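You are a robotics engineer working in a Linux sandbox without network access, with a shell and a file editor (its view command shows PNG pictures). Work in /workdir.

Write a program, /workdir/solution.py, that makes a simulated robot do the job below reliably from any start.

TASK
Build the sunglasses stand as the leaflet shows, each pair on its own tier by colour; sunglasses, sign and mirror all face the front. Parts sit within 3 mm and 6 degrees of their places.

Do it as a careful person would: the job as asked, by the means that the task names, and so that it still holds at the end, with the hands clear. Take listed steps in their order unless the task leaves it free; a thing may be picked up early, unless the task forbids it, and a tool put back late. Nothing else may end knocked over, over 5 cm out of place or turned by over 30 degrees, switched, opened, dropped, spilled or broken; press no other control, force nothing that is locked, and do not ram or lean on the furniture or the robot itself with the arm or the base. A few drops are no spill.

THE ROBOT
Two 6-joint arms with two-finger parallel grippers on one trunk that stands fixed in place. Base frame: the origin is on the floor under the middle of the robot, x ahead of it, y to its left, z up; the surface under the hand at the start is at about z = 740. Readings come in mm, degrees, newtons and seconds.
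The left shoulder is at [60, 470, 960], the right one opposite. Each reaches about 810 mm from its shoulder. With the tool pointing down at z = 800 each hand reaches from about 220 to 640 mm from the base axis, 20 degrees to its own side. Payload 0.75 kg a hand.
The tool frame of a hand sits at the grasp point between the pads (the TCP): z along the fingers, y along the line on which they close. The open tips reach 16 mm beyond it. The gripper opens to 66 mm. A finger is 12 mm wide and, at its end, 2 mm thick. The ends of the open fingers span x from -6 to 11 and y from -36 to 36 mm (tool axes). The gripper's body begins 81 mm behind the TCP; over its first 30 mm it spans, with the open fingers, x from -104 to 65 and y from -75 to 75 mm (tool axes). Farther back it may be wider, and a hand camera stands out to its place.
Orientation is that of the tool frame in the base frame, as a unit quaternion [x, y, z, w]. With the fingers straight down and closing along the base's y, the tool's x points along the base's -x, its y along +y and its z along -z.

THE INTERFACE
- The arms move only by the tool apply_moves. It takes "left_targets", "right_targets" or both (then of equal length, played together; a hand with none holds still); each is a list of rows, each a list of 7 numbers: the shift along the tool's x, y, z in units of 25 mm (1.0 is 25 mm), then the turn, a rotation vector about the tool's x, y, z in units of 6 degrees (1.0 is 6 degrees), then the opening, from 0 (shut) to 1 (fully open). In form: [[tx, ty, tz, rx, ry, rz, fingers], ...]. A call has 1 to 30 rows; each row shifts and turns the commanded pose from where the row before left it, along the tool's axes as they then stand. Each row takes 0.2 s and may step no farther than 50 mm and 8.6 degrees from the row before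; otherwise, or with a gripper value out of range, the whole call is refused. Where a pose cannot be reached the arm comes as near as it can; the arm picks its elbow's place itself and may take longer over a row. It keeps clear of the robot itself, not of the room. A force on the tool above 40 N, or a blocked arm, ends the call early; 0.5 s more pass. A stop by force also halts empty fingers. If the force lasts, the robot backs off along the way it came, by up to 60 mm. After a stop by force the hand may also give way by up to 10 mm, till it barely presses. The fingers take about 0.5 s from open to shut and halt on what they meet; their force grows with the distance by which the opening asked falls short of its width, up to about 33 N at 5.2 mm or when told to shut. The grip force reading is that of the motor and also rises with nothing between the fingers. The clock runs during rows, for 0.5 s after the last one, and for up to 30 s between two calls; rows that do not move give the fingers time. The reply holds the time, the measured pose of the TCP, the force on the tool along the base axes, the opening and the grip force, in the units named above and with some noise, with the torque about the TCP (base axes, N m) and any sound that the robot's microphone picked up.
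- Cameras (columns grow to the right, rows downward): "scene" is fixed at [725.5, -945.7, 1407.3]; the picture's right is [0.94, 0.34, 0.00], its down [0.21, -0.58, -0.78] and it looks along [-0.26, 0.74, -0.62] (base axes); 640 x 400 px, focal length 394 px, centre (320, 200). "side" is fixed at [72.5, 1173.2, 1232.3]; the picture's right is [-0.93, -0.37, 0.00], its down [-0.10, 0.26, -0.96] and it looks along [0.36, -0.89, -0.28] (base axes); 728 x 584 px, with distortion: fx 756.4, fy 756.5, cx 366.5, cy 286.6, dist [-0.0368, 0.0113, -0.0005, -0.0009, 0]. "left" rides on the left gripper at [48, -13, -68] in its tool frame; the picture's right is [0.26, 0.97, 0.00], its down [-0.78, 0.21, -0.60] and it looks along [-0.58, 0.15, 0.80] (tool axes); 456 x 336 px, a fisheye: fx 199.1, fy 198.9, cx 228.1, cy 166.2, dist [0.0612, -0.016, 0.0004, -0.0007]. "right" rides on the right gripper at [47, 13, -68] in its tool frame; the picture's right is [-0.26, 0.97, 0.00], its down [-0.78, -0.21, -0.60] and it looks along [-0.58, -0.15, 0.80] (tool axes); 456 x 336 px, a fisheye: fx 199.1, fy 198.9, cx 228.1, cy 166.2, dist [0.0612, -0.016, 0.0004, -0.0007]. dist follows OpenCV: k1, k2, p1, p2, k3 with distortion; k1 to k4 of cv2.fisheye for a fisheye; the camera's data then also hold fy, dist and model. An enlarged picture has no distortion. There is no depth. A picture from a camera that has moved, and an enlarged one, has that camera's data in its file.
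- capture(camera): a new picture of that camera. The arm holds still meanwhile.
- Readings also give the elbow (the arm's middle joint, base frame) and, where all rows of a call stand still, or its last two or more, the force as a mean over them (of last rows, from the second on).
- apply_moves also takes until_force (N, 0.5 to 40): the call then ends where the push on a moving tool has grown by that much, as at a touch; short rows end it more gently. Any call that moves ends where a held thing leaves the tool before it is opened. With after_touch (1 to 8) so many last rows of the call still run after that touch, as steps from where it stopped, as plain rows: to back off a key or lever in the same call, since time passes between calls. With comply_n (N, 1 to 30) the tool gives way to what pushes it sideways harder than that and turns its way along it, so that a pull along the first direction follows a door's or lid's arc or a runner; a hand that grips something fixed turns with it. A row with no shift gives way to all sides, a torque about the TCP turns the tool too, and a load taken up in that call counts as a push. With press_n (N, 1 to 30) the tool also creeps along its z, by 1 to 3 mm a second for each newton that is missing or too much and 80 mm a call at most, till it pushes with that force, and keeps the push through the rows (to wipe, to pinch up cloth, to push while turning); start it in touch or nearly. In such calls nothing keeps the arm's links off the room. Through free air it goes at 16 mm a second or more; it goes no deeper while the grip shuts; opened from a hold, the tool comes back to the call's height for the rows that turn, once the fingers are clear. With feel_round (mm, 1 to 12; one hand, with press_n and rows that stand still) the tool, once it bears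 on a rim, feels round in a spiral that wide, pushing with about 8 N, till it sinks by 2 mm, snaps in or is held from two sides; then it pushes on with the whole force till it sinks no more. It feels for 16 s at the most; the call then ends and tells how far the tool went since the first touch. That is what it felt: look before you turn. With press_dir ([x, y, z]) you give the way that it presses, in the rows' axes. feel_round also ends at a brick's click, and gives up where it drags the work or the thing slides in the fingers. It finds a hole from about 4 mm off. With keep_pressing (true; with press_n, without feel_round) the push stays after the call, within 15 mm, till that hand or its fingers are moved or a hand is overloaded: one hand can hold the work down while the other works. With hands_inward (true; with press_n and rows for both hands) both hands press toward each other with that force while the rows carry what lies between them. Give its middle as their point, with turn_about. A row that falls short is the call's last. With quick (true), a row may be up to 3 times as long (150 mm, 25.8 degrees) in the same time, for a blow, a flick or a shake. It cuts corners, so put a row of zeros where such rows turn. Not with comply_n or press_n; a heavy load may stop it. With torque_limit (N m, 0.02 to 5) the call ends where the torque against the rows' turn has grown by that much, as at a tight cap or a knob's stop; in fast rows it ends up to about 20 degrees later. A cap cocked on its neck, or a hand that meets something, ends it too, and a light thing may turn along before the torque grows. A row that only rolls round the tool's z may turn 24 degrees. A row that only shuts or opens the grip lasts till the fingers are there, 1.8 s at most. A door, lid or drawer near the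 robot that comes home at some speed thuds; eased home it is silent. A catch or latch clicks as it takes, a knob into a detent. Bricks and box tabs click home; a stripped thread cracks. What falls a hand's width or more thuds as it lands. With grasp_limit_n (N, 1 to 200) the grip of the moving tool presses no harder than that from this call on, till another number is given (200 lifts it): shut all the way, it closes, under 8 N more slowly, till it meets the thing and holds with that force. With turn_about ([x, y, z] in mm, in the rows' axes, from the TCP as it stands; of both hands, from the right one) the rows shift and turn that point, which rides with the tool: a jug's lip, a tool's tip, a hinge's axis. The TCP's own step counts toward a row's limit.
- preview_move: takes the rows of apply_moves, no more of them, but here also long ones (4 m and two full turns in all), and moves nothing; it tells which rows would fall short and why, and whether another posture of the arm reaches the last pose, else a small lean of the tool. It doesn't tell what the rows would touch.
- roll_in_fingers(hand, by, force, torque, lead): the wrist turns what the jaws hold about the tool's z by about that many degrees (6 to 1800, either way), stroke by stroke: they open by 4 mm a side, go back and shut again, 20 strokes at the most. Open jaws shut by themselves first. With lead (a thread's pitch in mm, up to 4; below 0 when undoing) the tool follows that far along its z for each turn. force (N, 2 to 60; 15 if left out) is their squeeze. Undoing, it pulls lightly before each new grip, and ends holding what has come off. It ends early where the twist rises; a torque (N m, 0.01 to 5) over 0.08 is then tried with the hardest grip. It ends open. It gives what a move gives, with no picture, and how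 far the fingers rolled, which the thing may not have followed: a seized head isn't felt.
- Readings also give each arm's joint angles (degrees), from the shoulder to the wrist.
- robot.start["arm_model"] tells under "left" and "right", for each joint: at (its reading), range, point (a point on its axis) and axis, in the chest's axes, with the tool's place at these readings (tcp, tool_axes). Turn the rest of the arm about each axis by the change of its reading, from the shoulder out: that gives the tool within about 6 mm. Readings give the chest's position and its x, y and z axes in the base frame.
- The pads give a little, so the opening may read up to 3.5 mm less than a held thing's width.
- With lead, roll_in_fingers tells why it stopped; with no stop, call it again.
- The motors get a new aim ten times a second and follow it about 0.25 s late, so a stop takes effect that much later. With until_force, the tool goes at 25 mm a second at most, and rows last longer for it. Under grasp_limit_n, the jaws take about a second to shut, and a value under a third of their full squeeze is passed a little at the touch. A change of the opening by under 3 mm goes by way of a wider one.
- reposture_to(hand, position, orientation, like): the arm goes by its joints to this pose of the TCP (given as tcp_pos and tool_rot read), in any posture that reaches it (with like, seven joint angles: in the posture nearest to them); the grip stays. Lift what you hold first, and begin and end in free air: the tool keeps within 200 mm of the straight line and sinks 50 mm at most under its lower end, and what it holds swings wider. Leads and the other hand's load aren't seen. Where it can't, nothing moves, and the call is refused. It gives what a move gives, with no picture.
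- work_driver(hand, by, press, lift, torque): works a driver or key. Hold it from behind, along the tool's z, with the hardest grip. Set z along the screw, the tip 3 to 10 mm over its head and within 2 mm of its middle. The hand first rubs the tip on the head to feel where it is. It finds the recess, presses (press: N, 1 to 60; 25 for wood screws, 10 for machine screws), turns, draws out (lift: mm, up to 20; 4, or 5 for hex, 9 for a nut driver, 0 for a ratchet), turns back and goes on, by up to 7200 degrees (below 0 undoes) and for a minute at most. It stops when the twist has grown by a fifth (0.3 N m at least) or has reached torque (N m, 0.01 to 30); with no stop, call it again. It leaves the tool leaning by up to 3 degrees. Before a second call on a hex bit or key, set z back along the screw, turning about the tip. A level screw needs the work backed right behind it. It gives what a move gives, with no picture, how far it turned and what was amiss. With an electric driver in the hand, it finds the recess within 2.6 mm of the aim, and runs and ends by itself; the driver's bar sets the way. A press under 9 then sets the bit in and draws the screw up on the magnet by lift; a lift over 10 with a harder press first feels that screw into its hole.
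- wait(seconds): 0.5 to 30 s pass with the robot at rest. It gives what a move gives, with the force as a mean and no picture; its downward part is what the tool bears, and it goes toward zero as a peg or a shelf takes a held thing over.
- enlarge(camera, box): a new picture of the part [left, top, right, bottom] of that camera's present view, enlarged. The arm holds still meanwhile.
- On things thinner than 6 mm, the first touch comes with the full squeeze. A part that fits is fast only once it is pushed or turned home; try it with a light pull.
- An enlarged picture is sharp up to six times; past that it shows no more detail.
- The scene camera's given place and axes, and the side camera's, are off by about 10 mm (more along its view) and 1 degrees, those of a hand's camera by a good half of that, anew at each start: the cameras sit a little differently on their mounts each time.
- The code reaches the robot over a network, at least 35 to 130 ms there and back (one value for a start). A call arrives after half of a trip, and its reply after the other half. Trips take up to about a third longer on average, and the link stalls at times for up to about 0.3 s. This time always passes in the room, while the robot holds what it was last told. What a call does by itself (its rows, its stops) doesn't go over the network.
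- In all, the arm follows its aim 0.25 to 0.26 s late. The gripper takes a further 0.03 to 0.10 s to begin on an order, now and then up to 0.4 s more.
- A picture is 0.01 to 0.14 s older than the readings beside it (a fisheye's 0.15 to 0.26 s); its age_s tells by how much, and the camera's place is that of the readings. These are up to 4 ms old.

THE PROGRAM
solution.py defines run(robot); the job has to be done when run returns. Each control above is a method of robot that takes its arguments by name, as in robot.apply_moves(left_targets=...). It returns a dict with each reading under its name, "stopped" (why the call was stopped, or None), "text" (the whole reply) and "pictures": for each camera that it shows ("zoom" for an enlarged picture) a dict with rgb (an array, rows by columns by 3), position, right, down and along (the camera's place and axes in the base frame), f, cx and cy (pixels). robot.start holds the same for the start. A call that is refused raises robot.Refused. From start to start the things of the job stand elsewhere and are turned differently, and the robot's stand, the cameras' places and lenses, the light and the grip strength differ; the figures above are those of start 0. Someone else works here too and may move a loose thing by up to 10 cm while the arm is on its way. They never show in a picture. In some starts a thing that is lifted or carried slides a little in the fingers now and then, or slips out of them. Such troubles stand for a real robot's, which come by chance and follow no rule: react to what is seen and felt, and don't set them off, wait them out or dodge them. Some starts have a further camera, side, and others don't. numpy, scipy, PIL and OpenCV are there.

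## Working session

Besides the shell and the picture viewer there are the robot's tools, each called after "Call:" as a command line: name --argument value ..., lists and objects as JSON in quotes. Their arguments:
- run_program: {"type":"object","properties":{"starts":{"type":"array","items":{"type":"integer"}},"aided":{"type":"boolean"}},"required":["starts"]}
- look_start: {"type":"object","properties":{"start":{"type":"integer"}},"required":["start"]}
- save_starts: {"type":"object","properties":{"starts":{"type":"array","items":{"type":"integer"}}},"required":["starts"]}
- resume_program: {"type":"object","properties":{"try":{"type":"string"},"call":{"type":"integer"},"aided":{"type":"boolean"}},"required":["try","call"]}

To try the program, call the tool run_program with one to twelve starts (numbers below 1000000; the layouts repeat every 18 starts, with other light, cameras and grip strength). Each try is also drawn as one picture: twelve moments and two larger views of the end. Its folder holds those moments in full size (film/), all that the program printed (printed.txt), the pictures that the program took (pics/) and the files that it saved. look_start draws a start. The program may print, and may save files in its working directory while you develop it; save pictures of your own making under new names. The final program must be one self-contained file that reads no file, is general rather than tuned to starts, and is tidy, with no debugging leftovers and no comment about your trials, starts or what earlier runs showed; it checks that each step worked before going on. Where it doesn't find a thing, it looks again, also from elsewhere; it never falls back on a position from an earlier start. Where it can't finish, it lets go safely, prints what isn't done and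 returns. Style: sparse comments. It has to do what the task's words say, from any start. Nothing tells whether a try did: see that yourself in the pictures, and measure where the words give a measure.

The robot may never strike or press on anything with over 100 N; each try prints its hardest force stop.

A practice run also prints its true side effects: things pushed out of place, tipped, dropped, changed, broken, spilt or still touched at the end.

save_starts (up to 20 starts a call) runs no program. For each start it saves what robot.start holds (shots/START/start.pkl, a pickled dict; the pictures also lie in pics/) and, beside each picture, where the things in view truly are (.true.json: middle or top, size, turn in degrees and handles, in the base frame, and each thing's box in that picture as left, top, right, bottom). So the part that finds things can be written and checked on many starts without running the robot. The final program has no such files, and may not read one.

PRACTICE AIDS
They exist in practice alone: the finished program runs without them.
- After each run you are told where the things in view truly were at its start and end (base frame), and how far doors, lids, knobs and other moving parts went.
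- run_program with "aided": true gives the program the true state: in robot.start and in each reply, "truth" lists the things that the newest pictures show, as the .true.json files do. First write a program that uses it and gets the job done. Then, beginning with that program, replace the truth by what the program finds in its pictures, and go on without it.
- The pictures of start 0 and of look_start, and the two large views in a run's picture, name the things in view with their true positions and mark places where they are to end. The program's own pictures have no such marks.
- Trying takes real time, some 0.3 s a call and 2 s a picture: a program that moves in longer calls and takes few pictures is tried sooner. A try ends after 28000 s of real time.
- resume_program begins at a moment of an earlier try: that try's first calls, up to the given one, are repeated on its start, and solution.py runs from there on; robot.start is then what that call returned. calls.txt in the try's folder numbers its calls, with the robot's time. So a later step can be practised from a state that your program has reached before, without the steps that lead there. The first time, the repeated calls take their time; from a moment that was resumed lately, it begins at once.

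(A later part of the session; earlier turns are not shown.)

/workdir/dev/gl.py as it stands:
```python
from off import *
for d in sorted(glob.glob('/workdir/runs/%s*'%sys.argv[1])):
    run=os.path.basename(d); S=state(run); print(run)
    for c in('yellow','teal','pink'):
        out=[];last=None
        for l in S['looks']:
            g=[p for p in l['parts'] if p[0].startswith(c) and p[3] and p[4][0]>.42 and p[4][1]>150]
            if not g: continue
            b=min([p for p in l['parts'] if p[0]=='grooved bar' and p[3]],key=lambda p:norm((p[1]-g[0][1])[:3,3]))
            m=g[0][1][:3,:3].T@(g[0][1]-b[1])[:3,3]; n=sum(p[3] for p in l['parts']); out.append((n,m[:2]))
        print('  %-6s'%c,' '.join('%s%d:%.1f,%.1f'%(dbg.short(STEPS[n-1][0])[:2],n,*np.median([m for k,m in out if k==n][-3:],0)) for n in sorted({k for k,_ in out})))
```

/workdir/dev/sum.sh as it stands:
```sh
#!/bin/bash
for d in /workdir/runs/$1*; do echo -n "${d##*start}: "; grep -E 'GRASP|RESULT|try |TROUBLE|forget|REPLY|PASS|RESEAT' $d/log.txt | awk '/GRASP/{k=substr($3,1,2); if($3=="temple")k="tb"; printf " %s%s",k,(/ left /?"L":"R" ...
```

Call:
run_program --starts '[162,164,166,167,168,172,174,176,179,170]'

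```text
start 162: the program ran to its end; ended at 980 s after 615 calls; force stops 0; side effects: none; picture: runs/031_start162/film.png
truly, at the start (base frame, mm): stand plinth middle [432.0, -114.0, 777.0], turned 70.0 degrees; tier beam middle [685.0, -315.0, 752.0], turned -149.0 degrees; grooved bar middle [727.0, -490.0, 747.0], turned -98.0 degrees; temple bar middle [511.0, -484.0, 748.0], turned -90.0 degrees; show sunglasses middle [337.0, 263.0, 762.0], turned -73.0 degrees; stand post middle [311.0, -253.0, 786.0], turned 85.0 degrees; tier beam middle [334.0, -310.0, 752.0], turned -89.0 degrees; grooved bar middle [480.0, -278.0, 747.0], turned 46.0 degrees; temple bar middle [555.0, -509.0, 748.0], turned 90.0 degrees; show sunglasses middle [348.0, 71.0, 761.0], turned -99.0 degrees; stand post middle [287.0, -41.0, 786.0], turned -117.0 degrees; tier beam middle [299.0, -452.0, 752.0], turned 156.0 degrees; grooved bar middle [678.0, -131.0, 747.0], turned 77.0 degrees; temple bar middle [623.0, -507.0, 748.0], turned -94.0 degrees; show sunglasses middle [490.0, 115.0, 763.0], turned -97.0 degrees; stand post middle [586.0, -17.0, 786.0], turned 136.0 degrees
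truly, at the end (base frame, mm): stand plinth middle [350.0, 11.0, 777.0], turned 68.0 degrees; tier beam middle [326.0, 21.0, 944.0], turned -111.0 degrees; grooved bar middle [387.0, -3.0, 951.0], turned -111.0 degrees; temple bar middle [266.0, 44.0, 952.0], turned -110.0 degrees; show sunglasses middle [386.0, -4.0, 820.0], turned 69.0 degrees; stand post middle [327.0, 21.0, 846.0], turned -112.0 degrees; tier beam middle [327.0, 20.0, 866.0], turned -112.0 degrees; grooved bar middle [386.0, -4.0, 795.0], turned -112.0 degrees; temple bar middle [267.0, 45.0, 874.0], turned -112.0 degrees; show sunglasses middle [387.0, -3.0, 897.0], turned 69.0 degrees; stand post middle [326.0, 20.0, 924.0], turned 69.0 degrees; tier beam middle [326.0, 20.0, 788.0], turned 68.0 degrees; grooved bar middle [387.0, -4.0, 873.0], turned 68.0 degrees; temple bar middle [266.0, 45.0, 796.0], turned 68.0 degrees; show sunglasses middle [386.0, -2.0, 977.0], turned 69.0 degrees; stand post middle [326.0, 20.0, 1002.0], turned 69.0 degrees

start 164: the program ran to its end; ended at 1017 s after 654 calls; force stops 0; side effects: none; picture: runs/031_start164/film.png
truly, at the start (base frame, mm): stand plinth middle [575.0, 31.0, 777.0], turned -87.0 degrees; tier beam middle [355.0, -136.0, 752.0], turned -88.0 degrees; grooved bar middle [422.0, -77.0, 747.0], turned 8.0 degrees; temple bar middle [424.0, -443.0, 748.0], turned 143.0 degrees; show sunglasses middle [351.0, 404.0, 762.0], turned -92.0 degrees; stand post middle [343.0, -11.0, 786.0], turned -112.0 degrees; tier beam middle [458.0, -213.0, 752.0], turned -88.0 degrees; grooved bar middle [681.0, -124.0, 747.0], turned 33.0 degrees; temple bar middle [549.0, -373.0, 748.0], turned -99.0 degrees;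 show sunglasses middle [377.0, 244.0, 761.0], turned -110.0 degrees; stand post middle [576.0, -183.0, 786.0], turned 165.0 degrees; tier beam middle [345.0, -270.0, 752.0], turned -86.0 degrees; grooved bar middle [710.0, -245.0, 747.0], turned -112.0 degrees; temple bar middle [715.0, -427.0, 748.0], turned -38.0 degrees; show sunglasses middle [521.0, 191.0, 763.0], turned -65.0 degrees; stand post middle [516.0, -126.0, 786.0], turned 3.0 degrees
truly, at the end (base frame, mm): stand plinth middle [336.0, 0.0, 777.0], turned -93.0 degrees; tier beam middle [362.0, -2.0, 788.0], turned 85.0 degrees; grooved bar middle [297.0, 3.0, 795.0], turned -93.0 degrees; temple bar middle [427.0, -7.0, 796.0], turned 85.0 degrees; show sunglasses middle [298.0, 5.0, 820.0], turned -93.0 degrees; stand post middle [362.0, -1.0, 1002.0], turned 86.0 degrees; tier beam middle [362.0, -2.0, 866.0], turned 87.0 degrees; grooved bar middle [297.0, 3.0, 951.0], turned 86.0 degrees; temple bar middle [426.0, -5.0, 874.0], turned -93.0 degrees; show sunglasses middle [298.0, 2.0, 897.0], turned -93.0 degrees; stand post middle [362.0, -1.0, 924.0], turned 86.0 degrees; tier beam middle [362.0, -1.0, 944.0], turned 86.0 degrees; grooved bar middle [297.0, 2.0, 873.0], turned 87.0 degrees; temple bar middle [426.0, -6.0, 952.0], turned 86.0 degrees; show sunglasses middle [297.0, 2.0, 977.0], turned -94.0 degrees; stand post middle [362.0, -1.0, 846.0], turned 87.0 degrees
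Setback: the post does not show in the hand
Setback: the post does not show in the hand

start 166: the program ran to its end; ended at 968 s after 593 calls; force stops 0; side effects: none; picture: runs/031_start166/film.png
truly, at the start (base frame, mm): stand plinth middle [375.0, -9.0, 777.0], turned 8.0 degrees; tier beam middle [387.0, -160.0, 752.0], turned -88.0 degrees; grooved bar middle [640.0, -299.0, 747.0], turned -172.0 degrees; temple bar middle [478.0, -367.0, 748.0], turned -96.0 degrees; show sunglasses middle [334.0, 369.0, 762.0], turned -70.0 degrees; stand post middle [643.0, -19.0, 786.0], turned -37.0 degrees; tier beam middle [361.0, -215.0, 752.0], turned -92.0 degrees; grooved bar middle [562.0, -137.0, 747.0], turned -100.0 degrees; temple bar middle [539.0, -361.0, 748.0], turned -93.0 degrees; show sunglasses middle [263.0, 210.0, 761.0], turned -91.0 degrees; stand post middle [499.0, -14.0, 786.0], turned 167.0 degrees; tier beam middle [357.0, -282.0, 752.0], turned -105.0 degrees; grooved bar middle [678.0, -448.0, 747.0], turned -144.0 degrees; temple bar middle [668.0, -163.0, 748.0], turned 75.0 degrees; show sunglasses middle [442.0, 168.0, 763.0], turned -62.0 degrees; stand post middle [302.0, -363.0, 786.0], turned -68.0 degrees
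truly, at the end (base frame, mm): stand plinth middle [321.0, 2.0, 777.0], turned 8.0 degrees; tier beam middle [317.0, 28.0, 866.0], turned -173.0 degrees; grooved bar middle [324.0, -36.0, 951.0], turned 7.0 degrees; temple bar middle [308.0, 92.0, 796.0], turned -172.0 degrees; show sunglasses middle [326.0, -36.0, 820.0], turned 8.0 degrees; stand post middle [317.0, 28.0, 1002.0], turned 7.0 degrees; tier beam middle [317.0, 28.0, 944.0], turned -173.0 degrees; grooved bar middle [326.0, -36.0, 795.0], turned -172.0 degrees; temple bar middle [308.0, 93.0, 874.0], turned -173.0 degrees; show sunglasses middle [324.0, -36.0, 897.0], turned 7.0 degrees; stand post middle [317.0, 28.0, 924.0], turned -173.0 degrees; tier beam middle [317.0, 28.0, 788.0], turned 8.0 degrees; grooved bar middle [325.0, -36.0, 873.0], turned 8.0 degrees; temple bar middle [309.0, 93.0, 952.0], turned 7.0 degrees; show sunglasses middle [324.0, -36.0, 977.0], turned 8.0 degrees; stand post middle [317.0, 28.0, 846.0], turned 7.0 degrees

start 167: the program ran to its end; ended at 988 s after 635 calls; force stops 0; side effects: none; picture: runs/031_start167/film.png
truly, at the start (base frame, mm): stand plinth middle [452.0, -144.0, 777.0], turned -87.0 degrees; tier beam middle [361.0, -264.0, 752.0], turned -91.0 degrees; grooved bar middle [406.0, -506.0, 747.0], turned 164.0 degrees; temple bar middle [498.0, -359.0, 748.0], turned 81.0 degrees; show sunglasses middle [301.0, 279.0, 762.0], turned -112.0 degrees; stand post middle [399.0, 79.0, 786.0], turned 148.0 degrees; tier beam middle [362.0, -313.0, 752.0], turned -90.0 degrees; grooved bar middle [630.0, -65.0, 747.0], turned -27.0 degrees; temple bar middle [700.0, -233.0, 748.0], turned 110.0 degrees; show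 sunglasses middle [314.0, 106.0, 761.0], turned -93.0 degrees; stand post middle [349.0, -20.0, 786.0], turned 127.0 degrees; tier beam middle [361.0, -391.0, 752.0], turned -98.0 degrees; grooved bar middle [573.0, -402.0, 747.0], turned 106.0 degrees; temple bar middle [756.0, -525.0, 748.0], turned -71.0 degrees; show sunglasses middle [548.0, 73.0, 763.0], turned -110.0 degrees; stand post middle [292.0, -211.0, 786.0], turned 94.0 degrees
truly, at the end (base frame, mm): stand plinth middle [342.0, -78.0, 777.0], turned -89.0 degrees; tier beam middle [368.0, -78.0, 944.0], turned -89.0 degrees; grooved bar middle [304.0, -80.0, 873.0], turned 91.0 degrees; temple bar middle [434.0, -77.0, 796.0], turned 91.0 degrees; show sunglasses middle [304.0, -77.0, 820.0], turned -89.0 degrees; stand post middle [369.0, -78.0, 1002.0], turned 91.0 degrees; tier beam middle [369.0, -78.0, 866.0], turned 92.0 degrees; grooved bar middle [303.0, -80.0, 951.0], turned -89.0 degrees; temple bar middle [433.0, -77.0, 952.0], turned 91.0 degrees; show sunglasses middle [304.0, -80.0, 897.0], turned -88.0 degrees; stand post middle [368.0, -78.0, 924.0], turned 91.0 degrees; tier beam middle [368.0, -78.0, 788.0], turned -89.0 degrees; grooved bar middle [304.0, -79.0, 795.0], turned -89.0 degrees; temple bar middle [433.0, -76.0, 874.0], turned -88.0 degrees; show sunglasses middle [304.0, -81.0, 977.0], turned -88.0 degrees; stand post middle [368.0, -78.0, 846.0], turned 91.0 degrees

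start 168: the program ran to its end; ended at 1010 s after 608 calls; force stops 0; side effects: none; picture: runs/031_start168/film.png
truly, at the start (base frame, mm): stand plinth middle [466.0, -90.0, 777.0], turned -1.0 degrees; tier beam middle [411.0, -246.0, 752.0], turned -91.0 degrees; grooved bar middle [582.0, -186.0, 747.0], turned -89.0 degrees; temple bar middle [715.0, -421.0, 748.0], turned 10.0 degrees; show sunglasses middle [346.0, 261.0, 762.0], turned -113.0 degrees; stand post middle [605.0, 79.0, 786.0], turned -52.0 degrees; tier beam middle [726.0, -235.0, 752.0], turned 1.0 degrees; grooved bar middle [491.0, -472.0, 747.0], turned 106.0 degrees; temple bar middle [581.0, -475.0, 748.0], turned -82.0 degrees; show sunglasses middle [368.0, 54.0, 761.0], turned -80.0 degrees; stand post middle [334.0, -66.0, 786.0], turned -79.0 degrees; tier beam middle [349.0, -471.0, 752.0], turned -176.0 degrees; grooved bar middle [644.0, -300.0, 747.0], turned -96.0 degrees; temple bar middle [703.0, -526.0, 748.0], turned 26.0 degrees; show sunglasses middle [505.0, 133.0, 763.0], turned -124.0 degrees; stand post middle [325.0, -186.0, 786.0], turned 43.0 degrees
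truly, at the end (base frame, mm): stand plinth middle [322.0, -20.0, 777.0], turned -1.0 degrees; tier beam middle [322.0, 6.0, 788.0], turned -2.0 degrees; grooved bar middle [322.0, -58.0, 873.0], turned -1.0 degrees; temple bar middle [325.0, 71.0, 952.0], turned -1.0 degrees; show sunglasses middle [320.0, -59.0, 820.0], turned -1.0 degrees; stand post middle [323.0, 6.0, 1002.0], turned -2.0 degrees; tier beam middle [323.0, 6.0, 944.0], turned -1.0 degrees; grooved bar middle [320.0, -59.0, 795.0], turned 178.0 degrees; temple bar middle [324.0, 71.0, 796.0], turned -1.0 degrees; show sunglasses middle [323.0, -58.0, 897.0], turned -1.0 degrees; stand post middle [323.0, 6.0, 924.0], turned 179.0 degrees; tier beam middle [323.0, 7.0, 866.0], turned 179.0 degrees; grooved bar middle [321.0, -58.0, 951.0], turned -2.0 degrees; temple bar middle [324.0, 72.0, 874.0], turned -1.0 degrees; show sunglasses middle [321.0, -58.0, 977.0], turned -2.0 degrees; stand post middle [323.0, 7.0, 846.0], turned 179.0 degrees
Setback: the cap is not where it was

start 172: the program ran to its end; ended at 1158 s after 704 calls; force stops 0; side effects: none; picture: runs/031_start172/film.png
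truly, at the start (base frame, mm): stand plinth middle [446.0, -86.0, 777.0], turned 87.0 degrees; tier beam middle [322.0, -506.0, 752.0], turned 133.0 degrees; grooved bar middle [617.0, 12.0, 747.0], turned -88.0 degrees; temple bar middle [449.0, -490.0, 748.0], turned -79.0 degrees; show sunglasses middle [459.0, 312.0, 762.0], turned -119.0 degrees; stand post middle [519.0, 113.0, 786.0], turned 148.0 degrees; tier beam middle [354.0, -302.0, 752.0], turned -93.0 degrees; grooved bar middle [378.0, -217.0, 747.0], turned -151.0 degrees; temple bar middle [522.0, -430.0, 748.0], turned -99.0 degrees; show sunglasses middle [307.0, 133.0, 761.0], turned -98.0 degrees; stand post middle [609.0, -156.0, 786.0], turned 87.0 degrees; tier beam middle [344.0, -360.0, 752.0], turned -82.0 degrees; grooved bar middle [535.0, -242.0, 747.0], turned 57.0 degrees; temple bar middle [733.0, -438.0, 748.0], turned 72.0 degrees; show sunglasses middle [446.0, 115.0, 763.0], turned -98.0 degrees; stand post middle [300.0, -138.0, 786.0], turned -74.0 degrees
truly, at the end (base frame, mm): stand plinth middle [352.0, 99.0, 777.0], turned 84.0 degrees; tier beam middle [327.0, 102.0, 944.0], turned 84.0 degrees; grooved bar middle [391.0, 96.0, 951.0], turned 84.0 degrees; temple bar middle [262.0, 108.0, 874.0], turned -96.0 degrees; show sunglasses middle [391.0, 95.0, 820.0], turned 84.0 degrees; stand post middle [326.0, 102.0, 846.0], turned 84.0 degrees; tier beam middle [326.0, 101.0, 788.0], turned 85.0 degrees; grooved bar middle [391.0, 95.0, 795.0], turned 84.0 degrees; temple bar middle [262.0, 107.0, 796.0], turned -96.0 degrees; show sunglasses middle [391.0, 95.0, 897.0], turned 85.0 degrees; stand post middle [326.0, 102.0, 1002.0], turned 84.0 degrees; tier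 beam middle [326.0, 102.0, 866.0], turned 84.0 degrees; grooved bar middle [391.0, 94.0, 873.0], turned 84.0 degrees; temple bar middle [263.0, 109.0, 952.0], turned 84.0 degrees; show sunglasses middle [391.0, 96.0, 977.0], turned 84.0 degrees; stand post middle [327.0, 102.0, 924.0], turned -96.0 degrees
Setback: the right arm was stopped
Setback: the right arm was stopped

start 174: the program ran to its end; ended at 993 s after 618 calls; force stops 0; side effects: none; picture: runs/031_start174/film.png
truly, at the start (base frame, mm): stand plinth middle [438.0, 26.0, 777.0], turned 86.0 degrees; tier beam middle [400.0, -105.0, 752.0], turned -109.0 degrees; grooved bar middle [557.0, -194.0, 747.0], turned 118.0 degrees; temple bar middle [485.0, -370.0, 748.0], turned -90.0 degrees; show sunglasses middle [299.0, 370.0, 762.0], turned -118.0 degrees; stand post middle [393.0, 344.0, 786.0], turned 103.0 degrees; tier beam middle [364.0, -203.0, 752.0], turned -80.0 degrees; grooved bar middle [689.0, -271.0, 747.0], turned -149.0 degrees; temple bar middle [549.0, -370.0, 748.0], turned -88.0 degrees; show sunglasses middle [303.0, 149.0, 761.0], turned -83.0 degrees; stand post middle [578.0, -76.0, 786.0], turned -132.0 degrees; tier beam middle [343.0, -377.0, 752.0], turned 168.0 degrees; grooved bar middle [600.0, 65.0, 747.0], turned 46.0 degrees; temple bar middle [657.0, -406.0, 748.0], turned -45.0 degrees; show sunglasses middle [449.0, 186.0, 763.0], turned -90.0 degrees; stand post middle [281.0, -66.0, 786.0], turned 25.0 degrees
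truly, at the end (base frame, mm): stand plinth middle [357.0, 58.0, 777.0], turned 88.0 degrees; tier beam middle [331.0, 59.0, 788.0], turned -92.0 degrees; grooved bar middle [395.0, 56.0, 795.0], turned 88.0 degrees; temple bar middle [265.0, 63.0, 874.0], turned -94.0 degrees; show sunglasses middle [394.0, 55.0, 820.0], turned 87.0 degrees; stand post middle [331.0, 59.0, 846.0], turned 86.0 degrees; tier beam middle [331.0, 59.0, 944.0], turned 85.0 degrees; grooved bar middle [395.0, 54.0, 873.0], turned -94.0 degrees; temple bar middle [266.0, 62.0, 796.0], turned -92.0 degrees; show sunglasses middle [392.0, 49.0, 897.0], turned 86.0 degrees; stand post middle [330.0, 58.0, 1002.0], turned -94.0 degrees; tier beam middle [330.0, 59.0, 866.0], turned -94.0 degrees; grooved bar middle [395.0, 53.0, 951.0], turned -93.0 degrees; temple bar middle [266.0, 64.0, 952.0], turned 85.0 degrees; show sunglasses middle [395.0, 54.0, 977.0], turned 86.0 degrees; stand post middle [330.0, 58.0, 924.0], turned -94.0 degrees
Not done: the teal sunglasses do not lie right. Still to fit: nothing.

start 176: the program ran to its end; ended at 944 s after 611 calls; force stops 0; side effects: none; picture: runs/031_start176/film.png
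truly, at the start (base frame, mm): stand plinth middle [432.0, -35.0, 777.0], turned -100.0 degrees; tier beam middle [347.0, -163.0, 752.0], turned -89.0 degrees; grooved bar middle [608.0, -142.0, 747.0], turned 155.0 degrees; temple bar middle [491.0, -351.0, 748.0], turned -96.0 degrees; show sunglasses middle [322.0, 400.0, 762.0], turned -104.0 degrees; stand post middle [289.0, 28.0, 786.0], turned 11.0 degrees; tier beam middle [389.0, -223.0, 752.0], turned -88.0 degrees; grooved bar middle [661.0, -223.0, 747.0], turned 178.0 degrees; temple bar middle [544.0, -389.0, 748.0], turned -93.0 degrees; show sunglasses middle [290.0, 219.0, 761.0], turned -115.0 degrees; stand post middle [397.0, 158.0, 786.0], turned -44.0 degrees; tier beam middle [321.0, -335.0, 752.0], turned -25.0 degrees; grooved bar middle [722.0, -433.0, 747.0], turned -105.0 degrees; temple bar middle [613.0, -386.0, 748.0], turned -99.0 degrees; show sunglasses middle [499.0, 191.0, 763.0], turned -114.0 degrees; stand post middle [602.0, -53.0, 786.0], turned -6.0 degrees
truly, at the end (base frame, mm): stand plinth middle [432.0, -36.0, 777.0], turned -100.0 degrees; tier beam middle [457.0, -41.0, 944.0], turned -100.0 degrees; grooved bar middle [394.0, -30.0, 873.0], turned 80.0 degrees; temple bar middle [520.0, -52.0, 952.0], turned -100.0 degrees; show sunglasses middle [396.0, -28.0, 820.0], turned -100.0 degrees; stand post middle [458.0, -40.0, 846.0], turned -100.0 degrees; tier beam middle [458.0, -40.0, 866.0], turned 80.0 degrees; grooved bar middle [394.0, -28.0, 795.0], turned -99.0 degrees; temple bar middle [522.0, -52.0, 796.0], turned -101.0 degrees; show sunglasses middle [394.0, -29.0, 897.0], turned -100.0 degrees; stand post middle [457.0, -41.0, 1002.0], turned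 80.0 degrees; tier beam middle [458.0, -40.0, 788.0], turned 79.0 degrees; grooved bar middle [393.0, -29.0, 951.0], turned -100.0 degrees; temple bar middle [522.0, -51.0, 874.0], turned -100.0 degrees; show sunglasses middle [393.0, -30.0, 977.0], turned -100.0 degrees; stand post middle [457.0, -40.0, 924.0], turned -100.0 degrees
Setback: the grooved bar has gone

start 179: the program ran to its end; ended at 984 s after 672 calls; force stops 0; side effects: none; picture: runs/031_start179/film.png
truly, at the start (base frame, mm): stand plinth middle [435.0, -120.0, 777.0], turned -89.0 degrees; tier beam middle [339.0, -250.0, 752.0], turned 69.0 degrees; grooved bar middle [587.0, -379.0, 747.0], turned -8.0 degrees; temple bar middle [612.0, -534.0, 748.0], turned -76.0 degrees; show sunglasses middle [350.0, 282.0, 762.0], turned -128.0 degrees; stand post middle [463.0, -272.0, 786.0], turned -157.0 degrees; tier beam middle [322.0, -379.0, 752.0], turned 59.0 degrees; grooved bar middle [625.0, -72.0, 747.0], turned 108.0 degrees; temple bar middle [689.0, -247.0, 748.0], turned 106.0 degrees; show sunglasses middle [304.0, 90.0, 761.0], turned -92.0 degrees; stand post middle [407.0, -14.0, 786.0], turned 93.0 degrees; tier beam middle [412.0, -543.0, 752.0], turned -14.0 degrees; grooved bar middle [585.0, -259.0, 747.0], turned -58.0 degrees; temple bar middle [506.0, -525.0, 748.0], turned 87.0 degrees; show sunglasses middle [500.0, 53.0, 763.0], turned -64.0 degrees; stand post middle [376.0, 57.0, 786.0], turned -95.0 degrees
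truly, at the end (base frame, mm): stand plinth middle [336.0, -77.0, 777.0], turned -89.0 degrees; tier beam middle [362.0, -76.0, 866.0], turned 90.0 degrees; grooved bar middle [298.0, -75.0, 873.0], turned 90.0 degrees; temple bar middle [428.0, -76.0, 796.0], turned 92.0 degrees; show sunglasses middle [300.0, -75.0, 820.0], turned -91.0 degrees; stand post middle [362.0, -76.0, 846.0], turned 90.0 degrees; tier beam middle [362.0, -75.0, 944.0], turned 90.0 degrees; grooved bar middle [297.0, -75.0, 951.0], turned -90.0 degrees; temple bar middle [427.0, -75.0, 952.0], turned 90.0 degrees; show sunglasses middle [298.0, -76.0, 897.0], turned -90.0 degrees; stand post middle [362.0, -76.0, 924.0], turned 90.0 degrees; tier beam middle [363.0, -76.0, 788.0], turned 90.0 degrees; grooved bar middle [298.0, -76.0, 795.0], turned 90.0 degrees; temple bar middle [427.0, -76.0, 874.0], turned -90.0 degrees; show sunglasses middle [298.0, -76.0, 977.0], turned -90.0 degrees; stand post middle [362.0, -76.0, 1002.0], turned -90.0 degrees
Setback: no free way for the left arm

start 170: the program ran to its end; ended at 965 s after 629 calls; force stops 0; side effects: none; picture: runs/031_start170/film.png
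truly, at the start (base frame, mm): stand plinth middle [494.0, -95.0, 777.0], turned -176.0 degrees; tier beam middle [362.0, -255.0, 752.0], turned -90.0 degrees; grooved bar middle [319.0, -543.0, 747.0], turned 175.0 degrees; temple bar middle [453.0, -523.0, 748.0], turned 86.0 degrees; show sunglasses middle [334.0, 280.0, 762.0], turned -87.0 degrees; stand post middle [525.0, 82.0, 786.0], turned 18.0 degrees; tier beam middle [343.0, -309.0, 752.0], turned 92.0 degrees; grooved bar middle [339.0, -169.0, 747.0], turned -8.0 degrees; temple bar middle [551.0, -475.0, 748.0], turned -120.0 degrees; show sunglasses middle [290.0, 56.0, 761.0], turned -80.0 degrees; stand post middle [356.0, 51.0, 786.0], turned -37.0 degrees; tier beam middle [367.0, -373.0, 752.0], turned -84.0 degrees; grooved bar middle [648.0, -117.0, 747.0], turned 142.0 degrees; temple bar middle [719.0, -310.0, 748.0], turned 79.0 degrees; show sunglasses middle [482.0, 100.0, 763.0], turned -86.0 degrees; stand post middle [315.0, -448.0, 786.0], turned -160.0 degrees
truly, at the end (base frame, mm): stand plinth middle [328.0, -113.0, 777.0], turned -177.0 degrees; tier beam middle [329.0, -138.0, 944.0], turned -177.0 degrees; grooved bar middle [326.0, -74.0, 873.0], turned 3.0 degrees; temple bar middle [332.0, -203.0, 874.0], turned 3.0 degrees; show sunglasses middle [326.0, -74.0, 820.0], turned -177.0 degrees; stand post middle [329.0, -139.0, 1002.0], turned 3.0 degrees; tier beam middle [329.0, -139.0, 866.0], turned 3.0 degrees; grooved bar middle [326.0, -74.0, 795.0], turned -177.0 degrees; temple bar middle [334.0, -204.0, 796.0], turned 3.0 degrees; show sunglasses middle [327.0, -74.0, 897.0], turned -178.0 degrees; stand post middle [330.0, -138.0, 924.0], turned 3.0 degrees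; tier beam middle [330.0, -139.0, 788.0], turned 3.0 degrees; grooved bar middle [326.0, -74.0, 951.0], turned 3.0 degrees; temple bar middle [333.0, -203.0, 952.0], turned -177.0 degrees; show sunglasses middle [326.0, -75.0, 977.0], turned -177.0 degrees; stand post middle [329.0, -139.0, 846.0], turned 3.0 degrees
```

```bash
cd /workdir; dev/sum.sh 031; cd dev; python gl.py 031_start174; cd ..; grep -h INSPECT runs/031*/log.txt | awk '{$1="";$2="";$4=""; printf "%s |", $0} NR%3==0{print ""}' | cut -c1-170
```

```text
162:  poR teL plR siL+r beR+r tbR+r grR+r yeL+r poR+r beR+r tbR-+r grR grR+r teL+r poR+r beR+r tbR+r grR grR+r piL piL+r poL+r caR+r miL+rr
164:  poR plL grR siL+r beR+r tbR+r grR+r yeL+r poR+r beR+r tbR+r grR grR+r teL+r poR T T F poR-+r beR-+r tbR-+r grR-+r piL+r poR+r caR+r miL+r
166:  plR siL+r beR-+r tbR+r grR-+r yeL+r poR+r beR+r tbR-+r grR+r teL+r poR-+r beR+r tbR tbR+r grR+r piL+r poR+r caR+r miL+r
167:  poR plR grR siL+r beR+r tbR+r grR+r yeL+r poR+r beR+r tbR tbR+r grR+r teL+rr+r poR+r beR+r tbR tbR+r grR+r piL piL+r poL+r caR+r miL+r
168:  teL poR plR siL+r beR+r tbR+r grR+r yeL+r poR-+r beR+r tbR+r grR+r teL+r poR+r beR+r tbR-+r grR grR+r piL+r poL+r caR F F T caR+r miL+r
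170:  grR plR grR siL+r beR+r tbR+r grR+r yeL+r poR+r beR+r tbR+r grR-+r teR+r poR+r beR+r tbR tbR+r grR+r piL piR+r poL--+r caR+r miL PASS+r
172:  teL piL plR T T plL siL+r beR+r tbR+r grR--+r yeL+r poL+r beR+r tbR+r grR+r teL+r poR+r beR+r tbR tbR--+r grL grL+r piL+r poR+r caR+r miL PASS PASS+r
174:  piL teL plL siL+r beR+r tbR+r grR---+r yeL+r poL+r beR-+r tbR--+r grR+r teL+r poR+r beR+r tbR+r grL grL+r piL+r poR+r caR+r miL+r
176:  poR grR siL-+r beR+r tbR+r grR F T grR+r yeL+r poR+r beR+r tbR+r grR grR+r teL+r poR+r beR+r tbR+r grR grR+r piL+r poL+r caR+r miL+r
179:  siL poR plR siL+r beR+r tbR+r grR-+r yeL+r poR+r beR+r tbR+r grR-+r teL T+rr+r poR+r beR+r tbR tbR+r grR grR---+r piL+r poL+r caR+r miL+r
031_start174
  yellow ye6:-0.9,0.6 po7:-1.0,1.2 be8:-1.0,0.8 tb9:-1.2,1.0 gb10:-0.8,1.1 te11:-0.7,0.4 po12:-0.7,0.6 mi19:-0.1,0.8
  teal   te11:-1.2,-0.0 po12:-1.4,0.4 be13:-1.4,-0.6 tb14:-2.2,0.4 gb15:-3.7,0.4 pi16:-2.8,0.6 po17:-2.7,1.9 mi19:-3.3,2.2
  pink   pi16:1.0,-0.7 po17:0.2,-0.8 ca18:0.4,-0.8 mi19:0.3,-0.5
  pink  2 [ 0.3 0.2 0.3 -0.2 -0. 0.2] |  teal  2 [ 1.1 -0.2 0.7 -0.5 -0.1 0.7] |  yellow  2 [-0. 0.4 0.6 -0.2 -0.2 0.3] |
  pink  2 [ 0.9 0.5 0.3 -0.3 0.2 0.1] |  teal  2 [-0.8 0.5 0.9 -0.9 0.2 0.4] |  yellow  2 [-1.3 0.4 0.4 -0.4 0.1 0.4] |
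  pink  2 [ 0.2 0.4 0.3 -0.4 0.1 0.4] |  teal  2 [-1. -0.3 0.5 -0.7 0.2 -0.6] |  yellow  2 [-0.3 0.5 0.5 -0.6 0.2 -0.1] |
  pink  2 [ 1. 0.6 0.6 -0.5 -0.1 0.1] |  teal  2 [ 0.2 -0.3 0.7 -0.9 -0.1 0.2] |  yellow  2 [-1.6 0.1 0.7 -0.7 0.1 -0. ] |
  pink  2 [-0.1 -0.3 0.5 -0.7 -0. -0.2] |  teal  2 [ 1.5 -0.1 0.6 -0.9 0.2 0.1] |  yellow  2 [-0.2 -0. 0.7 -0.8 0.1 0.3] |
  pink  2 [ 0.2 0.9 0.5 -0.5 -0.1 -0.1] |  teal  2 [-1.1 0.1 0.8 -0.7 0. -0.5] |  yellow  2 [ 0. -0.2 0.7 -0.7 -0.1 0.2] |
  pink  2 [ 0.5 0.4 0.5 -0.1 0. -0.1] |  teal  2 [ 1.3 0.3 0.9 -0.4 -0.1 1. ] |  yellow  2 [ 0.9 0. 1. -0.3 -0.3 -0. ] |
  pink  2 [ 0.2 -0.4 0.3 -0.2 -0. -0.5] |  teal  2 [-4.2 2.1 0.7 -0.3 -0.1 -0.1] |  yellow  2 [-1. 1. 0.7 -0.4 -0. -0. ] |
  pink  2 [ 0.9 -0.3 0.6 -0.6 -0. -0. ] |  teal  2 [-0.6 -0.3 1. -0.9 -0.1 -0.4] |  yellow  2 [ 0.1 1.3 0.8 -0.6 0.1 -0.2] |
  pink  2 [ 0.8 0.3 0.6 -0.5 0. 0.3] |  teal  2 [ 1. 0.1 0.6 -0.8 0.3 0.7] |  yellow  2 [-0.9 1.4 0.9 -0.8 0. -0.5] |
```

```bash
cd /workdir; ls; ls src dev; wc -l src/*.py; cat dev/build.py; cat dev/stub.py
```

```text
bak_ctx5
bak_ctx6
bak_ctx7a
bak_ctx7b
bak_ctx8a
bak_ctx9a
bak_ctx9b
dev
pics
runs
shots
solution.py
src
start0
v
dev:
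P.pkl
__pycache__
ba.py
bb.py
build.py
cap.py
chk.py
dv.py
ed.py
extra.pkl
extra.py
fake.py
fk.sh
geo.py
gl.py
ident.py
lg.sh
mo.py
mont.py
off.py
ov.py
ov2.py
ov3.py
ov4.py
p1.py
p2.py
p3.py
p4.py
par.py
r.sh
res.py
res.txt
smoke.py
stub.py
sum.sh
t1.pkl
t1.py
t2.py
t20.py
t21.py
t22.py
t3.pkl
t3.py
t4.py
t5.py
t6.py
top.py
u1.py
u10.py
u2.py
u3.py
u4.py
u5.py
u6.py
u6b.py
u7.py
u8.py
u9.py
use.sh
vis.py
w1.py
w10.py
w11.py
w12.py
w13.py
w2.py
w3.py
w4.py
w5.py
w6.py
w7.py
w8.py
w9.py
why.py
x1.py
x2.py
x3.py
x4.py
x5.py
x6.py
x7.py

src:
__pycache__
a_geo.py
b_shape.py
c_parts.py
d_vision.py
dbg.py
e_arm.py
f_world.py
g_plan.py
h_cell.py
i_hands.py
i_join.py
j_job.py
   105 src/a_geo.py
   163 src/b_shape.py
   114 src/c_parts.py
   243 src/d_vision.py
    63 src/dbg.py
   224 src/e_arm.py
   238 src/f_world.py
   202 src/g_plan.py
   231 src/h_cell.py
   190 src/i_hands.py
   258 src/i_join.py
   386 src/j_job.py
  2417 total
"""Concatenates src into one file; with 'dev' keeps the logging lines."""
import sys,re
ORDER='a_geo b_shape c_parts d_vision e_arm f_world g_plan h_cell i_hands i_join j_job'.split()
out=[]
for m in ORDER:
    lines=[l.rstrip() for l in open('/workdir/src/%s.py'%m).read().split('\n') if not l.rstrip().endswith('#D')]
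    out.append('\n'.join(lines).strip('\n'))
s='\n\n\n'.join(out)+'\n'
s=re.sub(r'\n{4,}','\n\n\n',s)
assert 'dbg' not in s
for i,l in enumerate(s.split('\n')):
    if len(l)>120: print('long',i+1,len(l),l.strip()[:50])
compile(s,'solution.py','exec')
open(sys.argv[1] if len(sys.argv)>1 else '/workdir/solution.py','w').write(s); print(s.count('\n'),'lines')
import os, sys
os.environ['OMP_NUM_THREADS']=os.environ['OPENBLAS_NUM_THREADS']='1'
sys.path[:0]=['/workdir/src','/workdir/dev']
from j_job import run
```

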